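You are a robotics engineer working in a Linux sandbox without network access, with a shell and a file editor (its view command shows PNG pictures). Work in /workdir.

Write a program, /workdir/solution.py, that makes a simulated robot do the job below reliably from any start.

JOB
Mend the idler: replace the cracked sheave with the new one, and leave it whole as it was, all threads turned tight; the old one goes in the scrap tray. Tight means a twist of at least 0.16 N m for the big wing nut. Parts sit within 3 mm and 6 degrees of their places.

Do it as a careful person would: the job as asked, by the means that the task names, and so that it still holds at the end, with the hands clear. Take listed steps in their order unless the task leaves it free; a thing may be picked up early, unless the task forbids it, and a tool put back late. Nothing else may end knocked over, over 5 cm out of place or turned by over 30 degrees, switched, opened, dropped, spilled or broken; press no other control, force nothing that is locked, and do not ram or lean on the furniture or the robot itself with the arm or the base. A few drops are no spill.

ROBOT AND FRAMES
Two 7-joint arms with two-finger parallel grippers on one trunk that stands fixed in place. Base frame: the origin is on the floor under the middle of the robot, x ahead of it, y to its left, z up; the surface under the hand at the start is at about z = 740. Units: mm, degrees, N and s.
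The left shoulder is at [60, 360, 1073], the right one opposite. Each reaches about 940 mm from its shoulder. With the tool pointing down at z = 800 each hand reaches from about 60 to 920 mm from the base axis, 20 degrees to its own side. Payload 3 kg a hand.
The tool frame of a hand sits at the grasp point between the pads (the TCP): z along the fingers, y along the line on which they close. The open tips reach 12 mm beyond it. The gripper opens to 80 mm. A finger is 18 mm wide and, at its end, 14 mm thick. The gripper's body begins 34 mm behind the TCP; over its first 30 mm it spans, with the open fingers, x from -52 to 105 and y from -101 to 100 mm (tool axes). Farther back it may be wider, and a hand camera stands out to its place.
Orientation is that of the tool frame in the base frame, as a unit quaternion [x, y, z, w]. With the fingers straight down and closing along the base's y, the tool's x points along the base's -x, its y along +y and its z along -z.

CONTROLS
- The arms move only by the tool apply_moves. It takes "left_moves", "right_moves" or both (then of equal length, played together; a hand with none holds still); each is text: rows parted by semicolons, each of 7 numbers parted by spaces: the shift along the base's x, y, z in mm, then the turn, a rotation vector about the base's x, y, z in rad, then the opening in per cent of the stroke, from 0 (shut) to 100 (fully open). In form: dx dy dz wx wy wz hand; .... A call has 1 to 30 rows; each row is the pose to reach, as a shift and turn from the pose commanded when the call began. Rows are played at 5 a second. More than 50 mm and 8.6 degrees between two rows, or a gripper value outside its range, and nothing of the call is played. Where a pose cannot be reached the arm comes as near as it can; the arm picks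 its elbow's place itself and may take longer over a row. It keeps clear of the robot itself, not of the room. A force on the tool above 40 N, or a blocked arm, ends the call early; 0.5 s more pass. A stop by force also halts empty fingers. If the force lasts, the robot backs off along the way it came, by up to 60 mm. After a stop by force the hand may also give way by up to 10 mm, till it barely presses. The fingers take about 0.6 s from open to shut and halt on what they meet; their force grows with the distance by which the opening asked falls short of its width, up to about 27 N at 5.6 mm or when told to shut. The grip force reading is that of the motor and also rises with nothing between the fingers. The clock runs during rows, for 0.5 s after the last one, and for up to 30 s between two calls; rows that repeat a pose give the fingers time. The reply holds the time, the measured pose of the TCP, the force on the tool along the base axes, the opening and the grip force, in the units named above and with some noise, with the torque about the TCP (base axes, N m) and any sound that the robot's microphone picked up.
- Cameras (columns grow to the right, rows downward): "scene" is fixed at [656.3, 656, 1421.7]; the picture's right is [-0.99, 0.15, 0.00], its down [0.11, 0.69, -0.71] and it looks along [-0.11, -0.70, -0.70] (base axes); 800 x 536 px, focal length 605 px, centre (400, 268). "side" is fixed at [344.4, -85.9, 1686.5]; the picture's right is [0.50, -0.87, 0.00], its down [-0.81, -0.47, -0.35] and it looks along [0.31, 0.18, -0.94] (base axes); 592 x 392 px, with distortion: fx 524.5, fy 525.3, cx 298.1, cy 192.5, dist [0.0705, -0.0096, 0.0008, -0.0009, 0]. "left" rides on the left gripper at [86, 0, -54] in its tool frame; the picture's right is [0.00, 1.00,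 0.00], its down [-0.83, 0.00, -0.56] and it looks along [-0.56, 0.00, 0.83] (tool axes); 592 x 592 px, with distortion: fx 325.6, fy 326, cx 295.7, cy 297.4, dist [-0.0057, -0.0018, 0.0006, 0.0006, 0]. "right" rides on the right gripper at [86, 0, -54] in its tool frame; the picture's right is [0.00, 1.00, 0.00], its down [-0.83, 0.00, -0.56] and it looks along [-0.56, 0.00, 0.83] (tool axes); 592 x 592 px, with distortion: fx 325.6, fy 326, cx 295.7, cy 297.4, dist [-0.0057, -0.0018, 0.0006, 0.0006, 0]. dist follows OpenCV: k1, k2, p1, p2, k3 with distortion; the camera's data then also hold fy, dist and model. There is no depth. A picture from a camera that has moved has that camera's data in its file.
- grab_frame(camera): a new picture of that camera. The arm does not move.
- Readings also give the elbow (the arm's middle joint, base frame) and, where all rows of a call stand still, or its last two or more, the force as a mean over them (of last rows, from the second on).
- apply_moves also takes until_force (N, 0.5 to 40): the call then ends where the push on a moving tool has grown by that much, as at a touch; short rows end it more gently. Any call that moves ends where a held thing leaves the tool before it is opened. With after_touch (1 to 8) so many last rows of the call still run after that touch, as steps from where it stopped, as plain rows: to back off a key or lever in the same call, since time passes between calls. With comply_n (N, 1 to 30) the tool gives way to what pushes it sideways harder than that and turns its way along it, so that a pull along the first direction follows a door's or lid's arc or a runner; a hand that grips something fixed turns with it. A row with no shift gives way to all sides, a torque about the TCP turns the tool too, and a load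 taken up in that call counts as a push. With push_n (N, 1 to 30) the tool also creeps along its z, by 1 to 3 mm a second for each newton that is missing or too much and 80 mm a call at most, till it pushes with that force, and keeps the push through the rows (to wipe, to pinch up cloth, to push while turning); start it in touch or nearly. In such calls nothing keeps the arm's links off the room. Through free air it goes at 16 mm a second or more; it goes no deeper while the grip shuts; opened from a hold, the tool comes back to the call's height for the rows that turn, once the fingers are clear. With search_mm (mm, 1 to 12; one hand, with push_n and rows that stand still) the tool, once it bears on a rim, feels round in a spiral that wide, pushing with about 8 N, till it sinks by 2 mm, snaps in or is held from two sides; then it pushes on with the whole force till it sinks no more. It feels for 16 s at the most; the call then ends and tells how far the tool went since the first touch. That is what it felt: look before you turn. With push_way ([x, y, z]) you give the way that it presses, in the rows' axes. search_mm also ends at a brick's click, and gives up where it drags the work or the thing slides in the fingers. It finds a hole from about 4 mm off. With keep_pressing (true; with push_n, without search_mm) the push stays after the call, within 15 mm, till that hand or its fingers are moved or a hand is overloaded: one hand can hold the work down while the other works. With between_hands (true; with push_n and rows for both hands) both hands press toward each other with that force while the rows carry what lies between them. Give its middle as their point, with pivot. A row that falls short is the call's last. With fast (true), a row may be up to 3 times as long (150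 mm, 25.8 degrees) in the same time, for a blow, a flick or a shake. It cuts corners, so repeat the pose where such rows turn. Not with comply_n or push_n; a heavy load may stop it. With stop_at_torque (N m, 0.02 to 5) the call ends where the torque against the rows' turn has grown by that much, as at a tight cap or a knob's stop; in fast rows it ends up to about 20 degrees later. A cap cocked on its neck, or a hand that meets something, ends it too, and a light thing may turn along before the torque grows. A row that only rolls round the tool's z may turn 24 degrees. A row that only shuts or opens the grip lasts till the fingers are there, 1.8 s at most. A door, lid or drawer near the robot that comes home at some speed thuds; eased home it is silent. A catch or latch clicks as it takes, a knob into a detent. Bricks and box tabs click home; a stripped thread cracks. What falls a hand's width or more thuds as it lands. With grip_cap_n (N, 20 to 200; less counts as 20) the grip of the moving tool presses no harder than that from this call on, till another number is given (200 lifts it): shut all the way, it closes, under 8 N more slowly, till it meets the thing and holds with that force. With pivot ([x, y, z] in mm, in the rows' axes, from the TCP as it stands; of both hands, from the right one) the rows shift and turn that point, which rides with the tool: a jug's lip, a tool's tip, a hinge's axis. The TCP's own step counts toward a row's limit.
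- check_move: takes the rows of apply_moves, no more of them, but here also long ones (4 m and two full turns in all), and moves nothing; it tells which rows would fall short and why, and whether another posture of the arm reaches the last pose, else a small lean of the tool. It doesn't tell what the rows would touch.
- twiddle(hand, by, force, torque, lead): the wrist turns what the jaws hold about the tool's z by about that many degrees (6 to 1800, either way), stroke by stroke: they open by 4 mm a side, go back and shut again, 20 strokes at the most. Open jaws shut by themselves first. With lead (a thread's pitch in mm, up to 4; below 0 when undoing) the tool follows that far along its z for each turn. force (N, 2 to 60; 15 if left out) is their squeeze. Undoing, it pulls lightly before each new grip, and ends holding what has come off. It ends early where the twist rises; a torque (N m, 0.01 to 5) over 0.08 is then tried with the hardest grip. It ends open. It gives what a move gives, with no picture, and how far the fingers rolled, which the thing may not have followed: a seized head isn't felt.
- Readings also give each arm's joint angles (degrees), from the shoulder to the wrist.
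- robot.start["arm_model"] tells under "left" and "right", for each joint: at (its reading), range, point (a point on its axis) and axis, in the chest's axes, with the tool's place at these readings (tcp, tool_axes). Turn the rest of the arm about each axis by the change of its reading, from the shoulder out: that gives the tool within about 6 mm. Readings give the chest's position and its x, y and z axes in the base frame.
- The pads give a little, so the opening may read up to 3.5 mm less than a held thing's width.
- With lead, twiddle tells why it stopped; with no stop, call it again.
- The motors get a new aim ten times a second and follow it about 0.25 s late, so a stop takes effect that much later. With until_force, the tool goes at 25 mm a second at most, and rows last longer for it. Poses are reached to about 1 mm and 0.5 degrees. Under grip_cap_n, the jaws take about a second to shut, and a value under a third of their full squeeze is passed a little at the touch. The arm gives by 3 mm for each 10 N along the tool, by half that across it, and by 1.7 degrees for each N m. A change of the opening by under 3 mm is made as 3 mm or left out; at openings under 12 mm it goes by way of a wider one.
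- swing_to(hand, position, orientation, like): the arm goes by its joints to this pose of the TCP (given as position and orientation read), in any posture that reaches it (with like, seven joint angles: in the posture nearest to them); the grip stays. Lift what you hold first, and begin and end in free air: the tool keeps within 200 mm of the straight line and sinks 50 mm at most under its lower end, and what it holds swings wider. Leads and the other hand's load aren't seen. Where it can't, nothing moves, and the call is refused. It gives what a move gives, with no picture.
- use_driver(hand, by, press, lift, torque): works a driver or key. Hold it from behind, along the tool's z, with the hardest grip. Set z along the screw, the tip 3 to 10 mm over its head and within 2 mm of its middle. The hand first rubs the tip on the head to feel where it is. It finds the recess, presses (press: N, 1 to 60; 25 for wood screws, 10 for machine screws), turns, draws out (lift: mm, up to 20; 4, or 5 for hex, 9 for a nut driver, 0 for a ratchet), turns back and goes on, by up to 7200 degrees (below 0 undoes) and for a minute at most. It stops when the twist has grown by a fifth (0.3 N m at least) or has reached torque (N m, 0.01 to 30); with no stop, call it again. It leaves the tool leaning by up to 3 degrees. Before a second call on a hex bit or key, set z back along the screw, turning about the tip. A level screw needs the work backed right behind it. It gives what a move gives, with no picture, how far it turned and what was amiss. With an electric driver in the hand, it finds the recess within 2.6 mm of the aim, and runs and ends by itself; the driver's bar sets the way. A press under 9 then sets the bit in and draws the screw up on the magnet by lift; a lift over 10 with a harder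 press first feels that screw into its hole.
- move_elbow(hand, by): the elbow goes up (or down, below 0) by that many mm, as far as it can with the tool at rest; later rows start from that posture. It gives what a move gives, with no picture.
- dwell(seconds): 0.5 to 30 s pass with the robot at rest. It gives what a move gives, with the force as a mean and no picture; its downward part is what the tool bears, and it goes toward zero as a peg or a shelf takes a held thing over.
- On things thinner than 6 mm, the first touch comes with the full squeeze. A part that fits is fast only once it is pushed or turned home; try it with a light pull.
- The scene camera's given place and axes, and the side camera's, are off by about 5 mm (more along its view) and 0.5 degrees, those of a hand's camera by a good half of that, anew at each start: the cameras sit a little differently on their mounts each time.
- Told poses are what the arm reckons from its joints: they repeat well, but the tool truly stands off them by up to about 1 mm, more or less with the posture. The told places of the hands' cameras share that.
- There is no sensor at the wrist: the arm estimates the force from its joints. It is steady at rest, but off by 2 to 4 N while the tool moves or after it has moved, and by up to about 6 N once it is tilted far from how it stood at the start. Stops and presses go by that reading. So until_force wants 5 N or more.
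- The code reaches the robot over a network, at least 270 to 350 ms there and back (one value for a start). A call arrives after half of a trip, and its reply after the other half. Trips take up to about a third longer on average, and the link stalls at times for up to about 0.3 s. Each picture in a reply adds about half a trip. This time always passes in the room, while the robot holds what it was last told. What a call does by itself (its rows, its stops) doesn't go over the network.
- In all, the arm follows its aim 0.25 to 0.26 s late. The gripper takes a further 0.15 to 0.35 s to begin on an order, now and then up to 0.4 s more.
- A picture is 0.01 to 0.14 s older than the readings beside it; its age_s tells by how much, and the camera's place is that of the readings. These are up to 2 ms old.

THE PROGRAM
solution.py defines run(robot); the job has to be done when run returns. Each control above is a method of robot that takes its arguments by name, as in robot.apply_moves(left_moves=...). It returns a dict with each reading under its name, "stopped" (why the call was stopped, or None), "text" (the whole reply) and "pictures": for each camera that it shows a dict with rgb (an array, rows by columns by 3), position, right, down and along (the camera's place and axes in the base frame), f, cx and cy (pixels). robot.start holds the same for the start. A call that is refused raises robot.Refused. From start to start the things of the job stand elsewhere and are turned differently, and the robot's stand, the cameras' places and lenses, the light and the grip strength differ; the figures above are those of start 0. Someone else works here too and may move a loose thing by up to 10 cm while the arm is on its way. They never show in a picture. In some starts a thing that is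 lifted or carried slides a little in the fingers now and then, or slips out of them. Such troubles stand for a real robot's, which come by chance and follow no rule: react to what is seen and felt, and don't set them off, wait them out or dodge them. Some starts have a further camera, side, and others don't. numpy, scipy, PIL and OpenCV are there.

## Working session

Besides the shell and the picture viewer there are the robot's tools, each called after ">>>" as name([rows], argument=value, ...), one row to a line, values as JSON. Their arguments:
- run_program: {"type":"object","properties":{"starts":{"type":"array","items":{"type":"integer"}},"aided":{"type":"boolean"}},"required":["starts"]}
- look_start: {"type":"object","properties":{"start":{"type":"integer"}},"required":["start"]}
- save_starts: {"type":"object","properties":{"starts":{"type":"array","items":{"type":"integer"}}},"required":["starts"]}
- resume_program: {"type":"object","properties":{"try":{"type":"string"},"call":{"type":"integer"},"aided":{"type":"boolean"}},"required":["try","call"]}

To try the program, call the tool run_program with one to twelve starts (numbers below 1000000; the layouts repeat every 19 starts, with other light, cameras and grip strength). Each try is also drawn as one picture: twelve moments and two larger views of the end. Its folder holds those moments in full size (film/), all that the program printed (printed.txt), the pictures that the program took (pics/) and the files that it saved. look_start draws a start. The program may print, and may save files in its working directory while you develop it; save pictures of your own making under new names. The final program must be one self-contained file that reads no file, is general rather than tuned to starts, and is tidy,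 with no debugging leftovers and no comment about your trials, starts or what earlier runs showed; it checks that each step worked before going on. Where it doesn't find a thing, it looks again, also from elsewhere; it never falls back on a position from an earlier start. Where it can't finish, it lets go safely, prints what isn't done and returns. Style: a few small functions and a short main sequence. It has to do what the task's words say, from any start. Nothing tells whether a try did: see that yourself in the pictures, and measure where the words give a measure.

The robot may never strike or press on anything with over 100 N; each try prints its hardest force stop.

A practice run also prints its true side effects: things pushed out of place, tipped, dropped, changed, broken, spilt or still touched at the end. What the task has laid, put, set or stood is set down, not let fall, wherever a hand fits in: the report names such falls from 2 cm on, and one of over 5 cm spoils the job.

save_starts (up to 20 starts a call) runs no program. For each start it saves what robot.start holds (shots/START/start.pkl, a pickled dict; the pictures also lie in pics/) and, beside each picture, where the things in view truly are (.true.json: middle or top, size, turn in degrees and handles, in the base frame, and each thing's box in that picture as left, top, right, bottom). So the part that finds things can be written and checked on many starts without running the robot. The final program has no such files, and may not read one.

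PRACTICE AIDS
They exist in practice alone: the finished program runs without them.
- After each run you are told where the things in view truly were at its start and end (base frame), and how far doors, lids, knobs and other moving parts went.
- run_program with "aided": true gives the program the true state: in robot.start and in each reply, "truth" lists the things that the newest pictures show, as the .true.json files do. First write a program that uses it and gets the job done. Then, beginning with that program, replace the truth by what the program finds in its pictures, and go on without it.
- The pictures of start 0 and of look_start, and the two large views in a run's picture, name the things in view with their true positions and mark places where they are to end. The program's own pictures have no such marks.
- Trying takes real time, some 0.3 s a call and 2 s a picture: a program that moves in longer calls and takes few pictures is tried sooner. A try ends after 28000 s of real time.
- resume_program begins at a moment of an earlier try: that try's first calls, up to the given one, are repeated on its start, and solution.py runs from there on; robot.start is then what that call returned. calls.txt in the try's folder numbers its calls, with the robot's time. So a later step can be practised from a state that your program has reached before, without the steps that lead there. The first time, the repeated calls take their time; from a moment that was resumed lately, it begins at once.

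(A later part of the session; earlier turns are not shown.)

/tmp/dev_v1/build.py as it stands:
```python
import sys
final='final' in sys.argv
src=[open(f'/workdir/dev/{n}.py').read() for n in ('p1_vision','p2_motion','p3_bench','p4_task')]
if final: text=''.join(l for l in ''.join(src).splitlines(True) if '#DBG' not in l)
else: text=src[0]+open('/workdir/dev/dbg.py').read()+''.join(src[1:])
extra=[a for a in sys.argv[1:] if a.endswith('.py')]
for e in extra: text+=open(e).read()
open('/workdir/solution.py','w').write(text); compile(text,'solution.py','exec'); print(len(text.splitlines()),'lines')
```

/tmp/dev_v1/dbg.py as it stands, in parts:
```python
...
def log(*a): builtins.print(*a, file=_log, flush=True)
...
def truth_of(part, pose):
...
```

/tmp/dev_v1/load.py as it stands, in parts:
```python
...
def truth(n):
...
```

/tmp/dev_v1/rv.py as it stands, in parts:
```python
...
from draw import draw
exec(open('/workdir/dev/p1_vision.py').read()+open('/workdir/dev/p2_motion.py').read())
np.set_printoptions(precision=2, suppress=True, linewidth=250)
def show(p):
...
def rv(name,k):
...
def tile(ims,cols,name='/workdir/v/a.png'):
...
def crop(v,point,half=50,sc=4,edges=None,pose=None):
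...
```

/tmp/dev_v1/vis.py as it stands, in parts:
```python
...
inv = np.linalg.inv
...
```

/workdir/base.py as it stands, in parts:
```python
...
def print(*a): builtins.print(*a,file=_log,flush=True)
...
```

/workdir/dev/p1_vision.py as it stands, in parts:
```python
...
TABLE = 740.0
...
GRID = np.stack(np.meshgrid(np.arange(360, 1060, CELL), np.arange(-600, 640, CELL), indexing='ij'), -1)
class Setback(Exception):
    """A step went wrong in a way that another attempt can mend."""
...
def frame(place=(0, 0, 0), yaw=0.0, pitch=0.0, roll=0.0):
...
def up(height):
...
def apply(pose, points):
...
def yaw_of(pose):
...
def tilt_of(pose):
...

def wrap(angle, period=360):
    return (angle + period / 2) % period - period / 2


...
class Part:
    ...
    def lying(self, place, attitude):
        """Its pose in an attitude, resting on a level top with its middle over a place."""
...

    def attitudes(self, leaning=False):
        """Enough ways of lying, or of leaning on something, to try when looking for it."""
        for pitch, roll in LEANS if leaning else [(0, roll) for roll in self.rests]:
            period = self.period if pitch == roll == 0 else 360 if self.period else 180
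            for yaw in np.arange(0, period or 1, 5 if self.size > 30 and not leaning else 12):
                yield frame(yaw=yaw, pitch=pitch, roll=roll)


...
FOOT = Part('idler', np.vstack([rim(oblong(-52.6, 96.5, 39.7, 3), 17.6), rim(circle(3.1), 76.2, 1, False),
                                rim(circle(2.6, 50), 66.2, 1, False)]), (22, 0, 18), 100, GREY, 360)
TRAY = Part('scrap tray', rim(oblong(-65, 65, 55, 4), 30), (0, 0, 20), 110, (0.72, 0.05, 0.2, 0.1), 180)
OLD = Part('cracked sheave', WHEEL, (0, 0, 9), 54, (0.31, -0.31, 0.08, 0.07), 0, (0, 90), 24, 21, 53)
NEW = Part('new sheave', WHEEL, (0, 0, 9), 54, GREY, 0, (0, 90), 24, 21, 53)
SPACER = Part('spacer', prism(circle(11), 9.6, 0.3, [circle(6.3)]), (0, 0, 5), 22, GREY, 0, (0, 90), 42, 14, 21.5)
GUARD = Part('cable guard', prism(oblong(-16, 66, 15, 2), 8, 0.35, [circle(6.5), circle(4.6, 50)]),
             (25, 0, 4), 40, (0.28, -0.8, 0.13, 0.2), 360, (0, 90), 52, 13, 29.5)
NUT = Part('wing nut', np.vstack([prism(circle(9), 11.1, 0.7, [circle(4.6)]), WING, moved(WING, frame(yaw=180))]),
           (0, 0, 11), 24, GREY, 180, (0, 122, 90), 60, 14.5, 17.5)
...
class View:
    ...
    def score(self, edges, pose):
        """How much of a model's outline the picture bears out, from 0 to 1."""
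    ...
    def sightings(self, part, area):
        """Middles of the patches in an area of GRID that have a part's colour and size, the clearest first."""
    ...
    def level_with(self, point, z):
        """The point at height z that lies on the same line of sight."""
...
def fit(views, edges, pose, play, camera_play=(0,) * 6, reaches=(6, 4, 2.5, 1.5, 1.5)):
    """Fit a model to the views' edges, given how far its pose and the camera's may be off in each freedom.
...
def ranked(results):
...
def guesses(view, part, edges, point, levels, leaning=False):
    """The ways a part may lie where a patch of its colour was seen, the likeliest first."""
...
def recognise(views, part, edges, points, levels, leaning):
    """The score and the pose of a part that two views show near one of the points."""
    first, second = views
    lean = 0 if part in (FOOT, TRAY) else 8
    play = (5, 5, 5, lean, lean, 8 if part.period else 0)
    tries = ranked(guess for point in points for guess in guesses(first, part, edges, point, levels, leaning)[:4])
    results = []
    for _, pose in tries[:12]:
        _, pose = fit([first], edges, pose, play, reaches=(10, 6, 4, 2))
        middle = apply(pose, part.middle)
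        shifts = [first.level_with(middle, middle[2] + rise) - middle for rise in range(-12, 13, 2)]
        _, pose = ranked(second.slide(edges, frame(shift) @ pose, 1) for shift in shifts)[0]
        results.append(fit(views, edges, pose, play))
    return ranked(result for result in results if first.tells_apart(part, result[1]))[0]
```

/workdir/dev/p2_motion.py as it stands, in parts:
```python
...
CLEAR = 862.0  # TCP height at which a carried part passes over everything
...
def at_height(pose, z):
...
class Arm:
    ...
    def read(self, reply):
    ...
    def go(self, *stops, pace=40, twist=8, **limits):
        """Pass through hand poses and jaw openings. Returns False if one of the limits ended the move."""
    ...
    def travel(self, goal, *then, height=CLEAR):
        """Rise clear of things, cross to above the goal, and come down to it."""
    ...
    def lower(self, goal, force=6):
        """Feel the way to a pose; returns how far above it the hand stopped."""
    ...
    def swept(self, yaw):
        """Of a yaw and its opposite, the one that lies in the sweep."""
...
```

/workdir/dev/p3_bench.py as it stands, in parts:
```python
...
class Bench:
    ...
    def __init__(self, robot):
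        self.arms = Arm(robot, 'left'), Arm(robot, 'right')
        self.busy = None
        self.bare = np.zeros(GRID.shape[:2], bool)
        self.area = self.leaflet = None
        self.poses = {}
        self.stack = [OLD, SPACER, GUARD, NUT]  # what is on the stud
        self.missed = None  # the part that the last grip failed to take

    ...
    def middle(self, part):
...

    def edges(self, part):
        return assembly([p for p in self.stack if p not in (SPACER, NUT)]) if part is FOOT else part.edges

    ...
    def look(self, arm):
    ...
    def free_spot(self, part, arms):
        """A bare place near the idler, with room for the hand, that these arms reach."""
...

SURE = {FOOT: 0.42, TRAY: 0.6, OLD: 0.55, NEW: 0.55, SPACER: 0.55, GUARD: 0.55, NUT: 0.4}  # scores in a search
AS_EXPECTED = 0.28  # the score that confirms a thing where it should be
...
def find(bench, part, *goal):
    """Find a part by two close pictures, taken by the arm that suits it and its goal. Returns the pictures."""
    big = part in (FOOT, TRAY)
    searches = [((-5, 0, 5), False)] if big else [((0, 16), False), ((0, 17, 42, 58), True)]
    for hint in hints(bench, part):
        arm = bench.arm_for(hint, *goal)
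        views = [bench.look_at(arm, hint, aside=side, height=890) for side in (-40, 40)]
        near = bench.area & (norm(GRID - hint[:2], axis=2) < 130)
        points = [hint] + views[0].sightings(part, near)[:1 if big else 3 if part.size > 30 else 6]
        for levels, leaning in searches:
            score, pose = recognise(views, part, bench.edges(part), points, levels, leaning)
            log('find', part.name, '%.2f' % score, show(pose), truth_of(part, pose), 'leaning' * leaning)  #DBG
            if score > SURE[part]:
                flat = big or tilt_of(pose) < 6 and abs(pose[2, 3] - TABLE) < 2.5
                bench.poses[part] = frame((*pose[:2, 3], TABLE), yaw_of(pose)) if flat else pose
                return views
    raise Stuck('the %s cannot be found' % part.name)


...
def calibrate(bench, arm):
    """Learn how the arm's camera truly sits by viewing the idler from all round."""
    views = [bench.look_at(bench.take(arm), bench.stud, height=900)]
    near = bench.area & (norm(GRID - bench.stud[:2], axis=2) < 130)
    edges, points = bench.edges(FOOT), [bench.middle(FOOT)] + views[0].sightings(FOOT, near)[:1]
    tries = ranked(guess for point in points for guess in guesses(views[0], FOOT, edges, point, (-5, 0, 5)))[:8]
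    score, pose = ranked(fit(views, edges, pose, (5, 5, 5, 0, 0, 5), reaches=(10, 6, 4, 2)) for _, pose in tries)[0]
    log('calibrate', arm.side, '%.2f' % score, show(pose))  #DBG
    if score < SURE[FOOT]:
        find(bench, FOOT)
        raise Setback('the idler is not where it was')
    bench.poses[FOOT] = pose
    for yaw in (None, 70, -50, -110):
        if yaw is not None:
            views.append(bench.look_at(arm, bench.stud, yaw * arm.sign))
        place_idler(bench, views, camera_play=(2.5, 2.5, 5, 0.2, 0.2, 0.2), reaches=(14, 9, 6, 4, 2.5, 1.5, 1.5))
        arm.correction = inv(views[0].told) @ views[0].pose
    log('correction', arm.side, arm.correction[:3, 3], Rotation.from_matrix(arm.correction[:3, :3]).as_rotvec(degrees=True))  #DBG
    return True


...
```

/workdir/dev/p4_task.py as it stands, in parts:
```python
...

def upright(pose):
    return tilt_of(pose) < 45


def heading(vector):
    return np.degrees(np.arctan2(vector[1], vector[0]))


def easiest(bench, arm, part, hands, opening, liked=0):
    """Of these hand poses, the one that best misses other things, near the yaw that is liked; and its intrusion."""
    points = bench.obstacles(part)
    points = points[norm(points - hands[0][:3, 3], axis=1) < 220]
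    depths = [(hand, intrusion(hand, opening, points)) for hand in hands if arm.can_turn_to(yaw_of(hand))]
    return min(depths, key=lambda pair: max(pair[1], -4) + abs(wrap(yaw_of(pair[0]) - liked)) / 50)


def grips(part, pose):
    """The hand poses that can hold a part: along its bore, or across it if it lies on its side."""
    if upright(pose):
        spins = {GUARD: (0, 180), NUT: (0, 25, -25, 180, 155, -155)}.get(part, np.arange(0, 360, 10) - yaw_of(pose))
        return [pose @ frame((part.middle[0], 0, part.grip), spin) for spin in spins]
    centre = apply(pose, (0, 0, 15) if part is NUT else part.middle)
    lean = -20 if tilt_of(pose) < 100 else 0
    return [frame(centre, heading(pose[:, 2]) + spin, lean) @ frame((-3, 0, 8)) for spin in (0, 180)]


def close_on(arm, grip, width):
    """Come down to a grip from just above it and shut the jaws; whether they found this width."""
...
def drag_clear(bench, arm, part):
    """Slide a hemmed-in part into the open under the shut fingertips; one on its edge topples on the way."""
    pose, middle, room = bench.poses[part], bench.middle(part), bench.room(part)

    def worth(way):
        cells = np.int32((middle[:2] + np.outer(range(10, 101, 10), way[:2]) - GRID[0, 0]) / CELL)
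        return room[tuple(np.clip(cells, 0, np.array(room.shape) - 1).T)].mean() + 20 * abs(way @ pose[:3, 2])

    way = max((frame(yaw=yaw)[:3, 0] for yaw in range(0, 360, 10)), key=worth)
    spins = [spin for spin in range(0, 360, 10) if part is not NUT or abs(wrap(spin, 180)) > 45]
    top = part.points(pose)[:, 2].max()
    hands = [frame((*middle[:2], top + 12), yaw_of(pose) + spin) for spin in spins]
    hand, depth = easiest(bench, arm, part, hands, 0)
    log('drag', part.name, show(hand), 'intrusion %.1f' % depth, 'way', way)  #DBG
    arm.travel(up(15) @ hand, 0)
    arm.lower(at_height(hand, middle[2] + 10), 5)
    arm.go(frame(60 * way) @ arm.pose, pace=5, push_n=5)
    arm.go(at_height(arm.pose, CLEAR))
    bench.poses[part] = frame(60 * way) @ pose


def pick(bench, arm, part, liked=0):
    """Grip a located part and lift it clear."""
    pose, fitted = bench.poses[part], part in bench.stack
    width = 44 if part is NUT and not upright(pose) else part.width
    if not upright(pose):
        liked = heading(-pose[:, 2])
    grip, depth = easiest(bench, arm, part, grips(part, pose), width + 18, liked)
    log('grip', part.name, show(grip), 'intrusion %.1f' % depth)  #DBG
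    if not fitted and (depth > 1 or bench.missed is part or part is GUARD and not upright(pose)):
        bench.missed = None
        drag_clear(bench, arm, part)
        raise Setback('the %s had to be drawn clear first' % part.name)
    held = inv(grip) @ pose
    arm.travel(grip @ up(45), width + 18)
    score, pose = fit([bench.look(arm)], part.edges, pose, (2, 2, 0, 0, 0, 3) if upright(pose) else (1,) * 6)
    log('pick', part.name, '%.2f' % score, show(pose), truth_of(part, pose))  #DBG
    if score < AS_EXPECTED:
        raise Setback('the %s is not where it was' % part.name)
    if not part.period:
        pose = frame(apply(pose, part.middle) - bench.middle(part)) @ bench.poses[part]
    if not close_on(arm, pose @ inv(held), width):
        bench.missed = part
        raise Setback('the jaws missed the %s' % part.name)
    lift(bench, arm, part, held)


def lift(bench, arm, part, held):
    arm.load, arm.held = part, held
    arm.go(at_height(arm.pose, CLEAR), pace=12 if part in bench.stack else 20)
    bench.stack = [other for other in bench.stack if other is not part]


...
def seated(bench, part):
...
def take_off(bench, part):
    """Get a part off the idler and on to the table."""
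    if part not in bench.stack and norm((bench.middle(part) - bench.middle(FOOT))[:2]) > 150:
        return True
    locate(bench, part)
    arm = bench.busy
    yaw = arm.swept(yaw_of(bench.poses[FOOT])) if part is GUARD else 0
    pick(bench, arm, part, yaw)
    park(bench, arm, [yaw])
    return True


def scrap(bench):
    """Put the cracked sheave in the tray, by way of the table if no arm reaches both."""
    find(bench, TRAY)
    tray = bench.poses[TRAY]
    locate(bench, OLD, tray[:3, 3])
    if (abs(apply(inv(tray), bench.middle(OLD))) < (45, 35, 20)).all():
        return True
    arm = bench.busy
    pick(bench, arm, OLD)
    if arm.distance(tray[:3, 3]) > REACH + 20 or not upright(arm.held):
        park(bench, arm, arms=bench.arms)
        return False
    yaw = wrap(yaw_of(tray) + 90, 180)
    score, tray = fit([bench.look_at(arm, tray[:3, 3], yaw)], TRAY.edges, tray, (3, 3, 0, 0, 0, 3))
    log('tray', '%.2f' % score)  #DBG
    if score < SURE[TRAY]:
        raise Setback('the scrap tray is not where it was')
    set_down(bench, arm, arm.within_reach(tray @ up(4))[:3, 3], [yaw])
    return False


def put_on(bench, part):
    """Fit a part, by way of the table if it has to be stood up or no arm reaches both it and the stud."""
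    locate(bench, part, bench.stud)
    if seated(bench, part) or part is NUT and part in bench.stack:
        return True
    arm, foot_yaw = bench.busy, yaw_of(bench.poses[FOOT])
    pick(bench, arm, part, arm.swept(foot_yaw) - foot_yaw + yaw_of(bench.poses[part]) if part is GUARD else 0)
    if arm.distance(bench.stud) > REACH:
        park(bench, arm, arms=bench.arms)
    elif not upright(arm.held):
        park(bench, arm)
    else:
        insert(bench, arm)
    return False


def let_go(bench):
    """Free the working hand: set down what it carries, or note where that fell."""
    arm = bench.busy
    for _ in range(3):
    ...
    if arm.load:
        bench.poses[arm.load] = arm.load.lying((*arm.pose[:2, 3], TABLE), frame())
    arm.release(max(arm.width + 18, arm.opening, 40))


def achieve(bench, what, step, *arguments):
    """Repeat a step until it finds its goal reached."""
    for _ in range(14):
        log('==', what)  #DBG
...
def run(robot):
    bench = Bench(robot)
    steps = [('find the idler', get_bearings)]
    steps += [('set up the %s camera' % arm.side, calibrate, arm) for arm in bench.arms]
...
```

View /workdir/v/a.png

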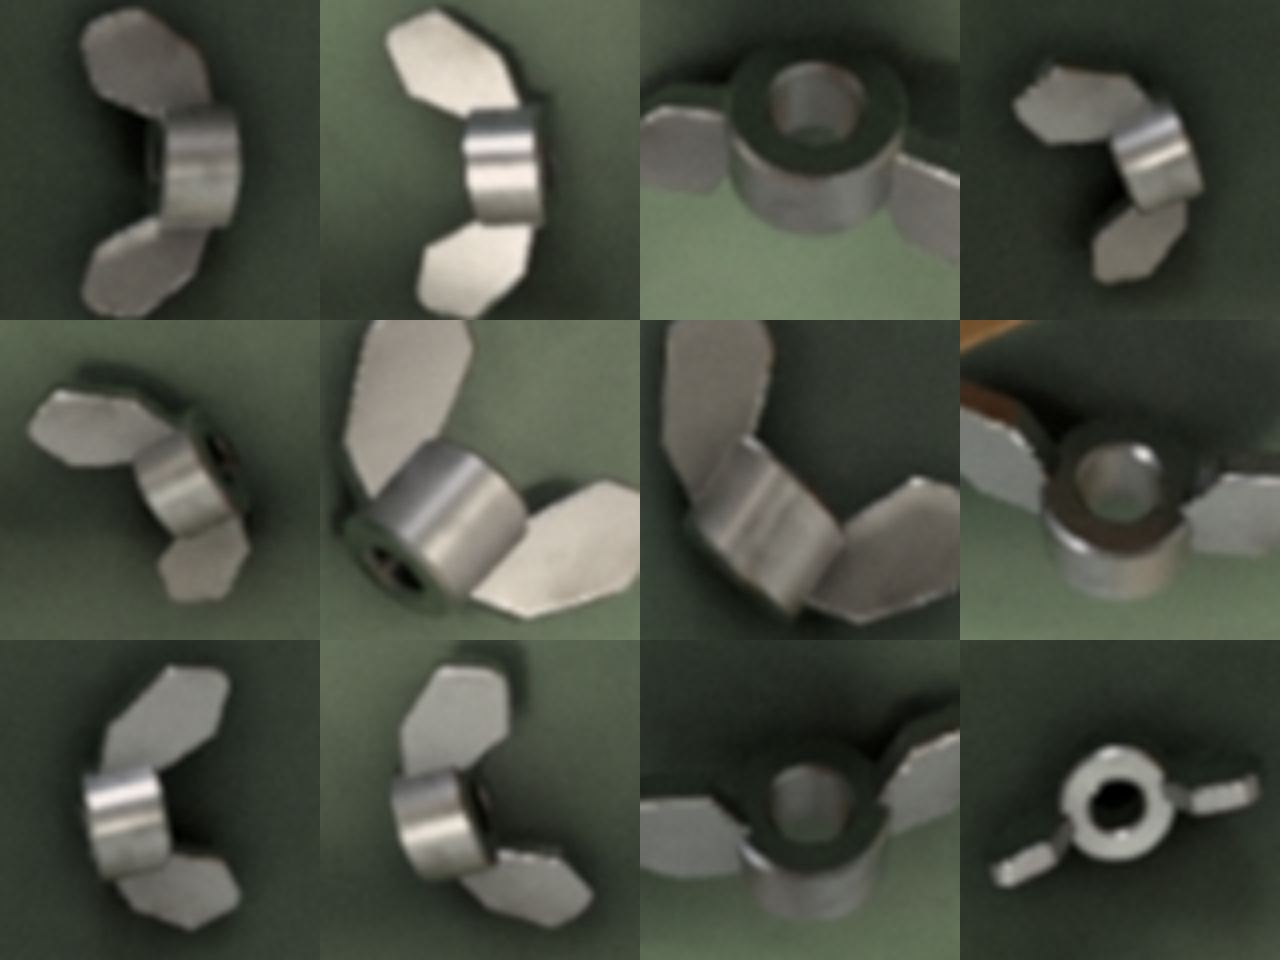

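```bash
cd /workdir; f() { grep -v '^  go\|^  pic\|^idler\|^find idler\|^==\|^calib\|^corr\|^in hand' runs/017_start$1/log.txt | cut -c1-125; }; f 12 | sed -n '/find cable guard/,$p' | grep 'guard\|DROP' | tail -32; echo; f 13 | grep 'nut\|DROP' | head -22
```

```text
DROP at row 5
find cable guard 0.94 [625.6 30.2 740.8 y-133.5 t-0.2,0.5] err [0.37 0.1  0.86] tyaw -133.0 ttilt 180 
grip cable guard [608.4 12.1 753.0 y46.5 t0.0,0.0] intrusion -5.0
pick cable guard 0.05 [624.7 29.3 740.0 y-133.6 t0.0,0.0] err [-0.52 -0.84  0.  ] tyaw -133.0 ttilt 180
SETBACK the cable guard is not where it was
find cable guard 0.93 [620.1 98.0 740.4 y-131.9 t0.3,-0.5] err [-4.6  67.34  0.29] tyaw -133.0 ttilt 180 
grip cable guard [603.4 79.4 753.0 y48.1 t0.0,0.0] intrusion -5.0
pick cable guard 0.94 [620.3 97.8 740.0 y-132.1 t0.0,0.0] err [-4.43 67.23  0.  ] tyaw -133.0 ttilt 180
DROP at row 5
SETBACK the cable guard slipped out
find cable guard 0.94 [624.3 100.3 740.7 y-129.6 t-1.5,1.3] err [ 0.29 69.16  0.74] tyaw -133.0 ttilt 180 
grip cable guard [608.4 81.1 753.0 y50.4 t0.0,0.0] intrusion -5.0
pick cable guard 0.94 [624.2 100.3 740.0 y-129.6 t0.0,0.0] err [ 0.3  69.08  0.  ] tyaw -133.0 ttilt 180
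DROP at row 1
SETBACK the cable guard slipped out
on stud cable guard 0.16 [-0.1 -0.1 51.1 y-0.2 t-0.2,-0.6]
find cable guard 0.95 [711.9 122.4 758.5 y-131.2 t0.2,-0.9] err [0.49 0.49 0.22] tyaw -131.0 ttilt 180 
grip cable guard [695.5 103.3 771.2 y48.8 t0.2,-0.9] intrusion 10.8
drag cable guard [695.5 103.5 778.4 y-1.2 t0.0,-0.0] intrusion -4.6 way [0.17 0.98 0.  ]
SETBACK the cable guard had to be drawn clear first
find cable guard 0.94 [716.7 157.9 739.8 y-135.5 t-0.7,0.7] err [  3.86  37.46 -18.23] tyaw -131.0 ttilt 180 
grip cable guard [698.9 140.4 753.0 y44.5 t0.0,0.0] intrusion 12.3
drag cable guard [698.9 140.4 759.7 y-15.5 t0.0,-0.0] intrusion -5.2 way [0.34 0.94 0.  ]
SETBACK the cable guard had to be drawn clear first
find cable guard 0.93 [736.5 212.7 742.3 y-135.7 t1.4,0.2] err [-0.3   0.29  2.73] tyaw -135.0 ttilt 180 
grip cable guard [718.6 195.3 753.0 y44.3 t0.0,0.0] intrusion 3.2
drag cable guard [718.6 195.3 759.7 y-5.7 t0.0,-0.0] intrusion -9.6 way [0.5  0.87 0.  ]
SETBACK the cable guard had to be drawn clear first
find cable guard 0.94 [766.9 264.4 740.4 y-135.7 t-0.4,0.7] err [29.98 52.01  0.46] tyaw -135.0 ttilt 180 
grip cable guard [749.0 247.0 753.0 y44.3 t0.0,0.0] intrusion -5.0
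pick cable guard 0.95 [767.0 264.4 740.0 y-135.7 t0.0,0.0] err [30.14 51.9   0.  ] tyaw -135.0 ttilt 180
on stud cable guard 0.85 [-0.0 0.5 51.7 y0.3 t-0.1,-0.5]

on stud wing nut 0.52 [-0.3 0.2 59.7 y0.1 t0.5,-0.4]
set down wing nut [556.0 -52.0 754.5 y-0.0 t0.0,0.0] intrusion -6.5
DROP at row 7
SETBACK the wing nut slipped out
find wing nut 0.38 [622.7 -25.9 740.4 y96.2 t2.2,1.0] err [0.09 1.3  0.43] tyaw -150.0 ttilt 0 
find wing nut 0.50 [627.7 -23.2 739.9 y-149.1 t-23.7,-13.0] err [ 0.3  1.3 -1.3] tyaw -150.0 ttilt 0 leaning
find wing nut 0.39 [623.4 -25.9 740.4 y18.8 t0.9,0.1] err [0.61 1.13 0.39] tyaw -150.0 ttilt 0 
find wing nut 0.49 [627.3 -23.4 741.5 y30.6 t-23.2,-13.6] err [-0.    1.05  0.25] tyaw -150.0 ttilt 0 leaning
grip wing nut [621.6 -26.8 754.4 y8.1 t-23.2,-13.6] intrusion 0.7
pick wing nut 0.11 [627.3 -24.0 741.3 y30.0 t-23.2,-13.6] err [-0.07  0.42  0.05] tyaw -150.0 ttilt 0
SETBACK the wing nut is not where it was
find wing nut 0.39 [623.6 -26.2 739.6 y43.3 t0.5,2.5] err [ 0.74  1.26 -0.41] tyaw -150.0 ttilt 0 
find wing nut 0.47 [627.5 -23.5 740.7 y-149.8 t-22.6,-12.6] err [ 0.32  1.13 -0.46] tyaw -150.0 ttilt 0 leaning
grip wing nut [622.0 -26.6 753.7 y7.6 t-22.6,-12.6] intrusion 0.9
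pick wing nut 0.07 [627.4 -24.2 740.4 y-150.1 t-22.6,-12.6] err [ 0.16  0.4  -0.7 ] tyaw -150.0 ttilt 0
SETBACK the wing nut is not where it was
find wing nut 0.41 [623.7 -25.8 738.9 y19.3 t1.9,-0.0] err [ 1.06  1.2  -1.14] tyaw -150.0 ttilt 0 
grip wing nut [623.7 -25.8 754.5 y-5.7 t0.0,0.0] intrusion -4.9
pick wing nut 0.30 [623.4 -25.6 740.0 y18.1 t0.0,0.0] err [0.44 1.4  0.  ] tyaw -150.0 ttilt 0
SETBACK the wing nut slipped out
find wing nut 0.54 [624.6 -24.1 739.5 y13.5 t0.5,0.5] err [ 0.71  1.03 -0.54] tyaw -167.0 ttilt 0 
grip wing nut [624.6 -24.1 754.5 y-11.5 t0.0,0.0] intrusion -5.0
```

```bash
cd /workdir; export PYTHONPATH=$PYTHONPATH:/workdir/dev; grep -n 'pic\|wing nut' runs/017_start13/log.txt | sed -n '/DROP\|slipped/,$p' | head -24 | cut -c1-110; cat > /tmp/a.py <<'EOF'
from rv import *
ims=[]
for k in range(13,25):
    v=rv('017_start13',k); t=v.truth['big wing nut']; ims.append(crop(v,np.array(t['centre'],float),50,3))
    print(k,t['centre'],t['yaw'],t['tilt'],end=' | ')
tile(ims,4)
EOF
python3 /tmp/a.py
```

```text
92:SETBACK the wing nut slipped out
94:== unscrew the wing nut
96:  pic 15 r [625.4 -72.9 890.5 y-0.2 t-0.0,-0.2]
98:  pic 16 r [625.6 6.4 889.9 y-0.1 t0.1,0.0]
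99:find wing nut 0.38 [622.7 -25.9 740.4 y96.2 t2.2,1.0] err [0.09 1.3  0.43] tyaw -150.0 ttilt 0 
100:find wing nut 0.50 [627.7 -23.2 739.9 y-149.1 t-23.7,-13.0] err [ 0.3  1.3 -1.3] tyaw -150.0 ttilt 0 leani
101:== take off the wing nut
103:  pic 17 r [648.7 -65.7 890.3 y0.0 t0.0,-0.1]
105:  pic 18 r [648.2 13.9 889.1 y0.1 t0.1,-0.0]
106:find wing nut 0.39 [623.4 -25.9 740.4 y18.8 t0.9,0.1] err [0.61 1.13 0.39] tyaw -150.0 ttilt 0 
107:find wing nut 0.49 [627.3 -23.4 741.5 y30.6 t-23.2,-13.6] err [-0.    1.05  0.25] tyaw -150.0 ttilt 0 lean
108:grip wing nut [621.6 -26.8 754.4 y8.1 t-23.2,-13.6] intrusion 0.7
110:  pic 19 r [603.8 -36.9 794.9 y8.1 t-23.2,-13.7]
111:pick wing nut 0.11 [627.3 -24.0 741.3 y30.0 t-23.2,-13.6] err [-0.07  0.42  0.05] tyaw -150.0 ttilt 0
112:SETBACK the wing nut is not where it was
114:== take off the wing nut
116:  pic 20 r [647.4 -65.9 890.3 y0.1 t-0.0,0.3]
118:  pic 21 r [648.5 13.7 889.5 y-0.0 t-0.1,-0.2]
119:find wing nut 0.39 [623.6 -26.2 739.6 y43.3 t0.5,2.5] err [ 0.74  1.26 -0.41] tyaw -150.0 ttilt 0 
120:find wing nut 0.47 [627.5 -23.5 740.7 y-149.8 t-22.6,-12.6] err [ 0.32  1.13 -0.46] tyaw -150.0 ttilt 0 le
121:grip wing nut [622.0 -26.6 753.7 y7.6 t-22.6,-12.6] intrusion 0.9
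123:  pic 22 r [604.1 -36.4 794.0 y7.5 t-22.5,-12.5]
124:pick wing nut 0.07 [627.4 -24.2 740.4 y-150.1 t-22.6,-12.6] err [ 0.16  0.4  -0.7 ] tyaw -150.0 ttilt 0
125:SETBACK the wing nut is not where it was
13 [714.0, 13.0, 811.0] -117.0 0 | 14 [714.0, 13.0, 811.0] -117.0 0 | 15 [623.0, -27.0, 751.0] -150.0 0 | 16 [623.0, -27.0, 751.0] -150.0 0 | 17 [623.0, -27.0, 751.0] -150.0 0 | 18 [623.0, -27.0, 751.0] -150.0 0 | 19 [623.0, -27.0, 751.0] -150.0 0 | 20 [623.0, -27.0, 751.0] -150.0 0 | 21 [623.0, -27.0, 751.0] -150.0 0 | 22 [623.0, -27.0, 751.0] -150.0 0 | 23 [623.0, -27.0, 751.0] -150.0 0 | 24 [623.0, -27.0, 751.0] -150.0 0 | 
```

View /workdir/v/a.png

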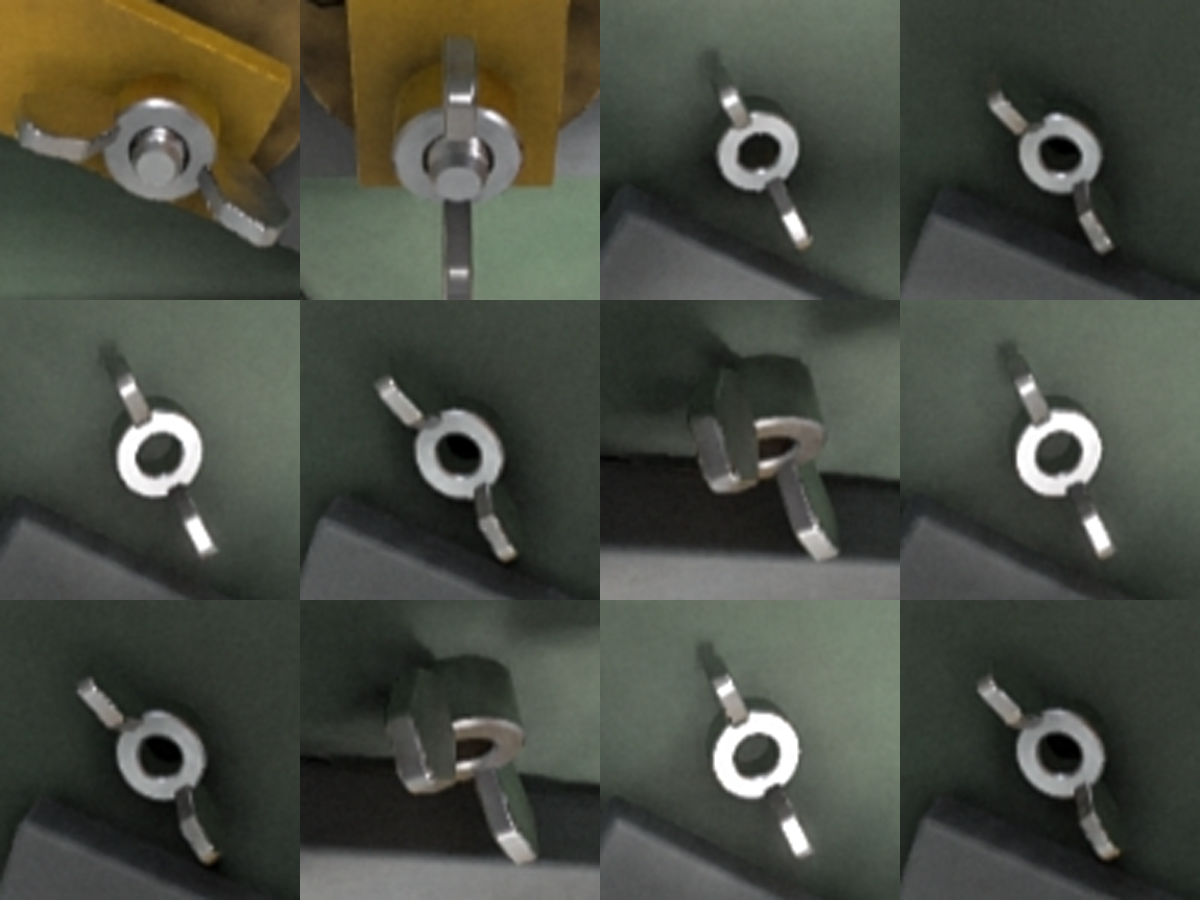

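```bash
cd /workdir; export PYTHONPATH=$PYTHONPATH:/workdir/dev; cat > /tmp/a.py <<'EOF'
from rv import *
ims=[]
for a in (15,17,20):
    vs=[rv('017_start13',k) for k in (a,a+1)]
    P=frame((623.4,-25.7,740),30)
    s,Q=fit(vs,NUT.edges,P,(1,1,0,0,0,3),reaches=(2.5,1.5,1.5))
    print('flat',s,show(Q),[v.score(NUT.edges,Q) for v in vs])
    s,Q2=fit(vs,NUT.edges,P,(5,5,5,8,8,8)); print('free',s,show(Q2))
    g=guesses(vs[0],NUT,NUT.edges,np.array([623,-26,751.]),(0,16))
    print([('%.2f'%s,show(p)) for s,p in g[:5]])
    print([(i,'%.2f'%s,show(p)) for i,(s,p) in enumerate(g) if tilt_of(p)<1 and abs(wrap(yaw_of(p)-30,180))<10])
    for v in vs: ims.append(crop(v,P[:3,3]+[0,0,11],45,5,NUT.edges,Q))
tile(ims,3)
EOF
python3 /tmp/a.py
```

```text
flat 0.5492874037331956 [623.33 -25.59 740.00 y30.5 t0.0,0.0] [np.float64(0.5408305278580409), np.float64(0.5577442796083503)]
free 0.5539783288670146 [623.26 -25.68 739.72 y30.4 t0.7,0.4]
[('0.31', '[623.00 -26.00 740.00 y144.0 t0.0,0.0]'), ('0.31', '[623.00 -26.00 740.00 y36.0 t0.0,0.0]'), ('0.31', '[623.00 -26.00 740.00 y96.0 t0.0,0.0]'), ('0.30', '[623.00 -26.00 740.00 y84.0 t0.0,0.0]'), ('0.30', '[623.00 -26.00 740.00 y120.0 t0.0,0.0]')]
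[(1, '0.31', '[623.00 -26.00 740.00 y36.0 t0.0,0.0]'), (20, '0.25', '[623.00 -26.00 740.00 y24.0 t0.0,0.0]'), (35, '0.23', '[615.98 -31.25 756.00 y24.0 t0.0,0.0]'), (36, '0.23', '[615.98 -29.82 756.00 y36.0 t0.0,0.0]')]
flat 0.545303191780857 [623.71 -25.71 740.00 y30.9 t0.0,0.0] [np.float64(0.5413024722632335), np.float64(0.5493039112984804)]
free 0.5537210529123977 [623.27 -25.80 740.91 y30.7 t0.9,0.5]
[('0.30', '[623.00 -26.00 740.00 y12.0 t0.0,0.0]'), ('0.30', '[623.00 -26.00 740.00 y156.0 t0.0,0.0]'), ('0.30', '[623.00 -26.00 740.00 y60.0 t0.0,0.0]'), ('0.29', '[623.00 -26.00 740.00 y84.0 t0.0,0.0]'), ('0.29', '[623.00 -24.57 740.00 y24.0 t0.0,0.0]')]
[(4, '0.29', '[623.00 -24.57 740.00 y24.0 t0.0,0.0]'), (24, '0.25', '[617.88 -27.99 756.00 y24.0 t0.0,0.0]'), (26, '0.25', '[624.43 -26.00 740.00 y36.0 t0.0,0.0]'), (39, '0.21', '[619.15 -29.26 756.00 y36.0 t0.0,0.0]')]
flat 0.5519029100902173 [623.66 -25.78 740.00 y30.6 t0.0,0.0] [np.float64(0.560876382521027), np.float64(0.5429294376594075)]
free 0.5709128220668227 [623.35 -25.78 740.24 y30.6 t1.0,0.3]
[('0.32', '[623.00 -26.00 740.00 y48.0 t0.0,0.0]'), ('0.31', '[623.00 -26.00 740.00 y12.0 t0.0,0.0]'), ('0.31', '[623.00 -26.00 740.00 y156.0 t0.0,0.0]'), ('0.31', '[623.00 -26.00 740.00 y60.0 t0.0,0.0]'), ('0.30', '[623.00 -26.00 740.00 y84.0 t0.0,0.0]')]
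[(7, '0.30', '[623.00 -26.00 740.00 y24.0 t0.0,0.0]'), (24, '0.26', '[623.00 -26.00 740.00 y36.0 t0.0,0.0]'), (25, '0.26', '[617.78 -27.97 756.00 y24.0 t0.0,0.0]'), (40, '0.21', '[617.78 -29.24 756.00 y36.0 t0.0,0.0]')]
```

View /workdir/v/a.png

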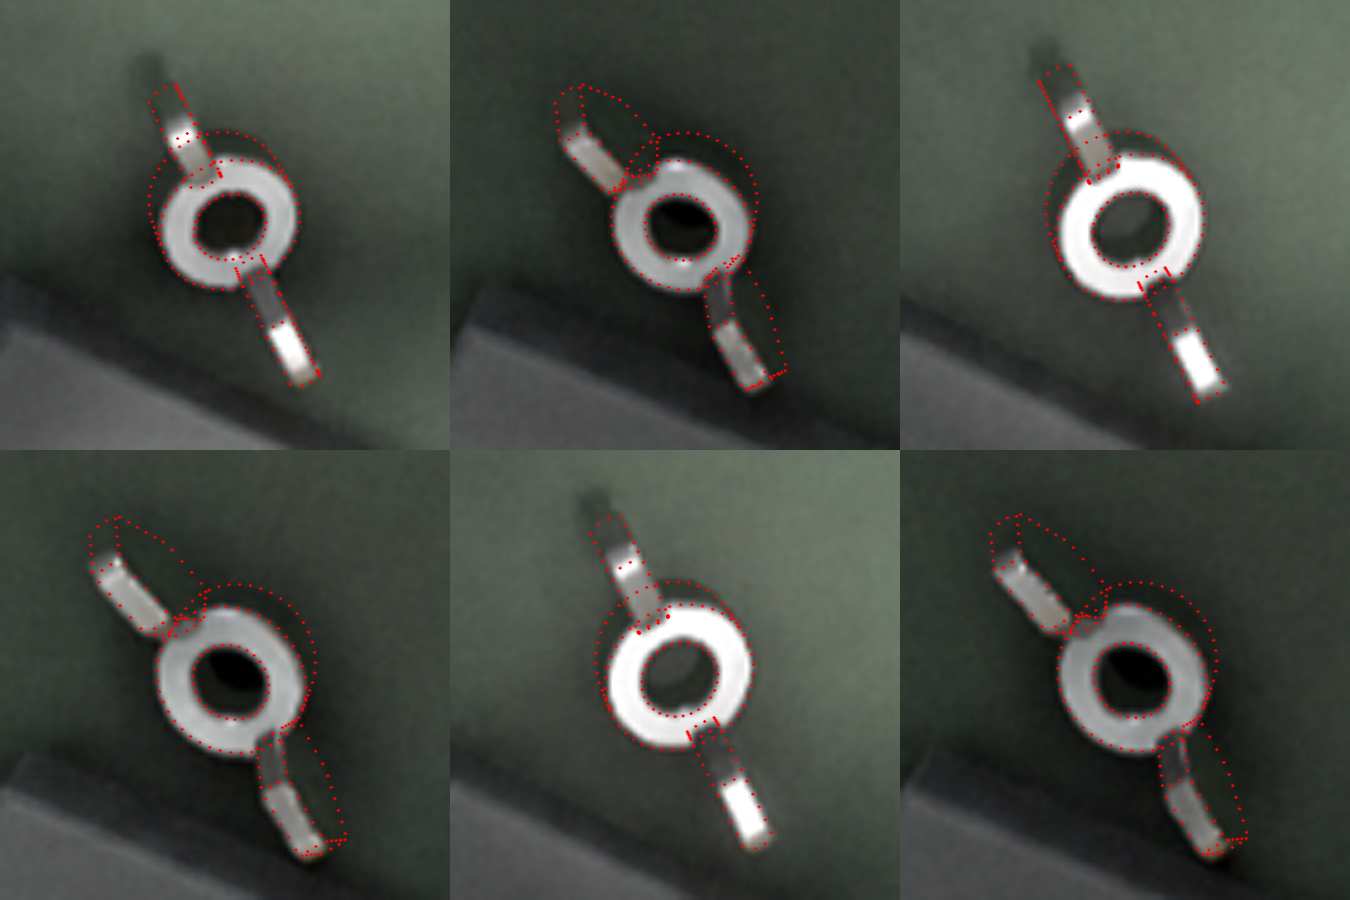

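```bash
cd /workdir; export PYTHONPATH=$PYTHONPATH:/workdir/dev; cat > dev/bench1.py <<'EOF'
import re,time,sys
from rv import *
import rv as R
PARTS={p.name:p for p in (NUT,SPACER,GUARD,OLD,NEW)}
def cases(pattern,names):
    for d in sorted(glob.glob('/workdir/runs/'+pattern)):
        name=d.split('/')[-1]; last=None; seen=set()
        for l in open(d+'/log.txt'):
            m=re.match(r'  pic (\d+) . \[(\S+) (\S+) (\S+)',l)
            if m: last=int(m[1]); at=np.array([float(m[2]),float(m[3])])
            m=re.match(r'find (.*?) (-?\d\.\d\d) \[(\S+) (\S+) (\S+)',l)
            if m and m[1] in names and last not in seen:
                seen.add(last); yield name,last,PARTS[m[1]],float(m[2]),at-[25,40]
if __name__=='__main__':
  for name,k,part,was,hint in cases(sys.argv[1],sys.argv[2:]):
    vs=[rv(name,j) for j in (k-1,k)]
    hint=np.r_[hint,TABLE+part.middle[2]]
    near=norm(GRID-hint[:2],axis=2)<130
    points=[hint]+vs[0].sightings(part,near)[:3 if part.size>30 else 6]
    t=time.time(); s,p=recognise(vs,part,part.edges,points,(0,16),False); t1=time.time()-t
    print(name,k,part.name,'was %.2f now %.2f'%(was,s),show(p),'tilt %.0f'%tilt_of(p),'%.1fs'%t1,flush=True)
EOF
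python3 - <<'EOF'
p='/workdir/dev/p1_vision.py'; s=open(p).read()
s=s.replace("""        results.append(fit(views, edges, pose, play))
    return ranked(result""","""        results.append(fit(views, edges, pose, play))
        if part is NUT:
            spun = [results[-1][1] @ frame(yaw=spin) for spin in range(0, 180, 3)]
            pose = max(spun, key=lambda pose: sum(view.score(edges, pose) for view in views))
            results.append(fit(views, edges, pose, play, reaches=(2.5, 1.5, 1.5)))
    return ranked(result""")
open(p,'w').write(s)
EOF
python3 dev/bench1.py '01[67]_*' 'wing nut'
```

```text
016_start10 60 wing nut was 0.59 now 0.59 [600.45 118.25 739.61 y146.4 t0.9,-0.5] tilt 1 2.1s
016_start7 60 wing nut was 0.57 now 0.57 [524.03 -180.37 740.12 y145.7 t0.7,0.2] tilt 1 2.3s
016_start7 63 wing nut was 0.58 now 0.57 [526.50 -175.07 739.93 y126.7 t1.4,-0.5] tilt 2 2.3s
016_start8 57 wing nut was 0.55 now 0.55 [567.94 156.07 739.64 y146.2 t0.8,-0.3] tilt 1 2.0s
016_start9 57 wing nut was 0.51 now 0.51 [720.53 216.20 739.24 y145.8 t0.3,0.0] tilt 0 2.5s
017_start11 61 wing nut was 0.57 now 0.57 [564.53 112.72 739.20 y164.4 t0.2,0.1] tilt 0 2.1s
017_start11 64 wing nut was 0.54 now 0.54 [565.76 113.46 739.84 y164.4 t2.0,-0.3] tilt 2 2.2s
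017_start12 82 wing nut was 0.57 now 0.57 [640.31 212.55 741.06 y147.1 t1.0,-0.7] tilt 1 2.1s
017_start13 16 wing nut was 0.38 now 0.55 [623.27 -25.65 739.71 y-149.6 t0.7,0.4] tilt 1 1.9s
017_start13 18 wing nut was 0.39 now 0.57 [623.16 -25.96 740.94 y-149.4 t1.5,1.3] tilt 2 2.3s
017_start13 21 wing nut was 0.39 now 0.57 [623.16 -25.92 740.30 y-149.6 t1.8,1.1] tilt 2 2.3s
017_start13 24 wing nut was 0.41 now 0.55 [623.85 -25.77 739.09 y-149.3 t0.2,0.2] tilt 0 2.2s
017_start13 27 wing nut was 0.54 now 0.54 [624.68 -24.09 739.44 y-166.5 t0.2,0.5] tilt 1 2.2s
017_start13 87 wing nut was 0.53 now 0.53 [555.69 -53.84 738.89 y24.6 t-0.7,-0.5] tilt 1 2.0s
017_start14 67 wing nut was 0.52 now 0.53 [558.27 49.07 740.29 y166.5 t3.5,-0.6] tilt 4 1.9s
017_start15 16 wing nut was 0.48 now 0.48 [585.49 156.35 738.64 y175.7 t0.5,0.1] tilt 0 2.1s
017_start15 18 wing nut was 0.58 now 0.58 [585.73 156.25 738.82 y-4.2 t-0.2,0.3] tilt 0 2.3s
017_start15 21 wing nut was 0.59 now 0.59 [581.26 151.63 749.97 y109.9 t2.6,-85.9]DOWN tilt 93 2.4s
017_start15 23 wing nut was 0.56 now 0.56 [553.16 202.19 749.55 y95.1 t3.3,-86.7]DOWN tilt 91 2.4s
017_start15 26 wing nut was 0.49 now 0.49 [568.48 194.32 747.01 y126.0 t26.5,-63.4] tilt 88 2.2s
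017_start15 88 wing nut was 0.51 now 0.51 [531.00 239.27 748.10 y-71.2 t25.6,-64.3]DOWN tilt 92 2.3s
017_start15 91 wing nut was 0.57 now 0.57 [459.27 214.48 748.15 y155.2 t-54.1,35.7] tilt 87 2.6s
017_start15 94 wing nut was 0.56 now 0.56 [468.74 202.64 747.86 y-76.2 t-13.4,76.6] tilt 90 2.5s
017_start15 96 wing nut was 0.47 now 0.48 [490.71 192.36 747.29 y-114.0 t-13.5,74.3] tilt 82 2.2s
017_start15 99 wing nut was 0.50 now 0.50 [490.04 191.59 749.33 y-78.4 t-13.4,76.6] tilt 90 2.0s
017_start15 102 wing nut was 0.53 now 0.54 [501.51 181.82 739.43 y-69.6 t-0.2,0.0] tilt 0 2.0s
017_start15 104 wing nut was 0.53 now 0.54 [545.35 208.40 739.22 y110.1 t0.4,-0.6] tilt 1 2.4s
017_start16 74 wing nut was 0.54 now 0.55 [582.01 141.77 739.47 y148.8 t1.1,0.0] tilt 1 2.5s
```

```bash
cd /workdir; python3 - <<'EOF'
def sub(p,*pairs):
    s=open(p).read()
    for a,b in pairs:
        assert s.count(a)==1,(p,a,s.count(a))
        s=s.replace(a,b)
    open(p,'w').write(s)
sub('dev/p1_vision.py',("""    def attitudes(self""",'''    def settled(self, pose):
        """A measured pose, put flat or at rest on the table if it is within the error of that."""
        heights = self.points(pose)[:, 2] - TABLE
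        if self in (FOOT, TRAY) or upright(pose) and heights.max() < self.edges[:, 0, 2].max() + 3:
            return frame((*pose[:2, 3], TABLE), yaw_of(pose))
        return up(-heights.min()) @ pose if heights.min() < 2.5 else pose

    def attitudes(self'''),
("""def wrap(angle""","""def upright(pose):
    return tilt_of(pose) < 45


def heading(vector):
    return np.degrees(np.arctan2(vector[1], vector[0]))


def wrap(angle"""))
sub('dev/p3_bench.py',
("""                flat = big or tilt_of(pose) < 6 and abs(pose[2, 3] - TABLE) < 2.5
                bench.poses[part] = frame((*pose[:2, 3], TABLE), yaw_of(pose)) if flat else pose
""","""                bench.poses[part] = part.settled(pose)
"""),
("NUT: 0.4}","NUT: 0.43}"),
("""        self.missed = None""","""        self.fallen = set()  # the parts that fell and have not been set down since
        self.missed = None"""),
("""    def edges(self, part):""","""    def in_tray(self, part):
        return (abs(apply(inv(self.poses[TRAY]), self.middle(part))) < (62, 52, 35)).all()

    def edges(self, part):"""))
s=open('dev/p4_task.py').read()
s=s.replace(s[s.index("def upright(pose)"):s.index("def easiest")],"")
open('dev/p4_task.py','w').write(s)
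sub('dev/p4_task.py',
("""    centre = apply(pose, (0, 0, 15) if part is NUT else part.middle)
    lean = -20 if tilt_of(pose) < 100 else 0
    return [frame(centre, heading(pose[:, 2]) + spin, lean) @ frame((-3, 0, 8)) for spin in (0, 180)]
""","""    centre, offset = ((0, 0, 15), (4, 0, 5.5)) if part is NUT else (part.middle, (-3, 0, 8))
    lean = -20 if tilt_of(pose) < 100 else 0
    return [frame(apply(pose, centre), heading(pose[:, 2]) + spin, lean) @ frame(offset) for spin in (0, 180)]
"""),
("""    way = max((frame(yaw=yaw)[:3, 0] for yaw in range(0, 360, 10)), key=worth)
""","""    shift = 60 * max((frame(yaw=yaw)[:3, 0] for yaw in range(0, 360, 10)), key=worth)
    if bench.in_tray(part):
        shift = (bench.middle(TRAY) - middle) * (1, 1, 0)
"""),
("'way', way)","'shift', shift)"),
("arm.go(frame(60 * way) @ arm.pose","arm.go(frame(shift) @ arm.pose"),
("bench.poses[part] = frame(60 * way) @ pose\n",'''bench.poses[part] = frame(shift) @ pose


def level_wings(arm, pose):
    """Roll a nut that lies on its side till its wings are level, so that the jaws can reach both tips."""
    hand = frame(apply(pose, (0, 0, 9)), arm.swept(heading(pose[:, 2])))
    arm.travel(up(35) @ hand, 26)
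    arm.lower(up(13) @ hand, 5)
    arm.go(at_height(arm.pose, CLEAR))
'''),
("""    held = inv(grip) @ pose
    arm.travel(grip @ up(45), width + 18)
    score, pose = fit([bench.look(arm)], part.edges, pose, (2, 2, 0, 0, 0, 3) if upright(pose) else (1,) * 6)
    log('pick', part.name, '%.2f' % score, show(pose), truth_of(part, pose))  #DBG
""","""    if part is NUT and not upright(pose) and abs(pose[2, 0]) > 0.14:
        log('level', pose[2, 0])  #DBG
        level_wings(arm, pose)
        raise Setback('the wings had to be pressed level first')
    arm.travel(grip @ up(45), width + 18)
    view, middle = bench.look(arm), bench.middle(part)
    score, seen = fit([view], part.edges, pose, (2, 2, 0, 0, 0, 3) if upright(pose) else (1,) * 6)
    log('pick', part.name, '%.2f' % score, show(seen), truth_of(part, seen))  #DBG
"""),
("""    if not part.period:
        pose = frame(apply(pose, part.middle) - bench.middle(part)) @ bench.poses[part]
    if not close_on(arm, pose @ inv(held), width):
""","""    if not close_on(arm, frame(view.level_with(apply(seen, part.middle), middle[2]) - middle) @ grip, width):
"""),
("    lift(bench, arm, part, held)\n","    lift(bench, arm, part, inv(grip) @ pose)\n"),
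("""    arm.load, arm.held = part, held
""","""    arm.load, arm.held = part, held
    bench.fallen.discard(part)
"""),
("""    find(bench, FOOT)
    return True
""","""    find(bench, TRAY)
    find(bench, FOOT)
    return True
"""),
("""    if part not in bench.stack and norm((bench.middle(part) - bench.middle(FOOT))[:2]) > 150:
""","""    if part not in bench.stack and part not in bench.fallen:
"""),
("""    if (abs(apply(inv(tray), bench.middle(OLD))) < (45, 35, 20)).all():
""","""    if bench.in_tray(OLD) and OLD not in bench.fallen:
"""),
("""    if seated(bench, part) or part is NUT and part in bench.stack:
""","""    if part not in bench.fallen and (seated(bench, part) or part is NUT and part in bench.stack):
"""),
("""        bench.poses[arm.load] = arm.load.lying((*arm.pose[:2, 3], TABLE), frame())
""","""        bench.poses[arm.load] = arm.load.lying((*arm.pose[:2, 3], TABLE), frame())
        bench.fallen.add(arm.load)
"""),
("'find the idler'","'find the tray and the idler'"))
EOF
cat > dev/x3.py <<'EOF'

# practice only: tumble the parts when they are first parked, by letting go with the hand leaning
_rng = None; _left = {}
_park0, _run0 = park, run
def park(bench, arm, yaws=(0, 40, -40), arms=()):
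    part = arm.load
    if _left.get(part, 0) and upright(arm.held):
        _left[part] -= 1; tumble(bench, arm)
    _park0(bench, arm, yaws, arms)
def tumble(bench, arm):
    part = arm.load; spot = bench.free_spot(part, [arm]); yaw = arm.sweep.mean() + _rng.uniform(-80, 80)
    if part is NUT: hand = frame(spot + [0, 0, 75], yaw, _rng.uniform(10, 45), _rng.choice([-1, 1]) * _rng.uniform(25, 40))
    elif part is GUARD: hand = frame(spot + [0, 0, 70], yaw, 0, _rng.choice([-1, 1]) * 40)
    else: hand = frame(spot + [0, 0, 45 if part is SPACER else 55], yaw, _rng.uniform(58, 70))
    arm.travel(at_height(hand, 870)); arm.go(hand); arm.load = None
    log('TUMBLE', part.name, show(hand), show(arm.measured))
    arm.go(70, hand, at_height(hand, 880), 0); arm.load = part
    raise Setback('tumbled')
_insert0 = insert
def insert(bench, arm):
    if _left.get(arm.load, 0): _left[arm.load] -= 1; tumble(bench, arm)
    _insert0(bench, arm)
def run(robot):
    global _rng
    _rng = np.random.default_rng(int(robot.start['pictures']['left']['rgb'].sum()))
    _left.update({NUT: 4, SPACER: 2, NEW: 1, GUARD: 1})
    _run0(robot)
EOF
sed -i 's/for _ in range(14):/for _ in range(20):/' dev/p4_task.py
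python3 dev/build.py dev/x3.py
```

```text
1131 lines
```

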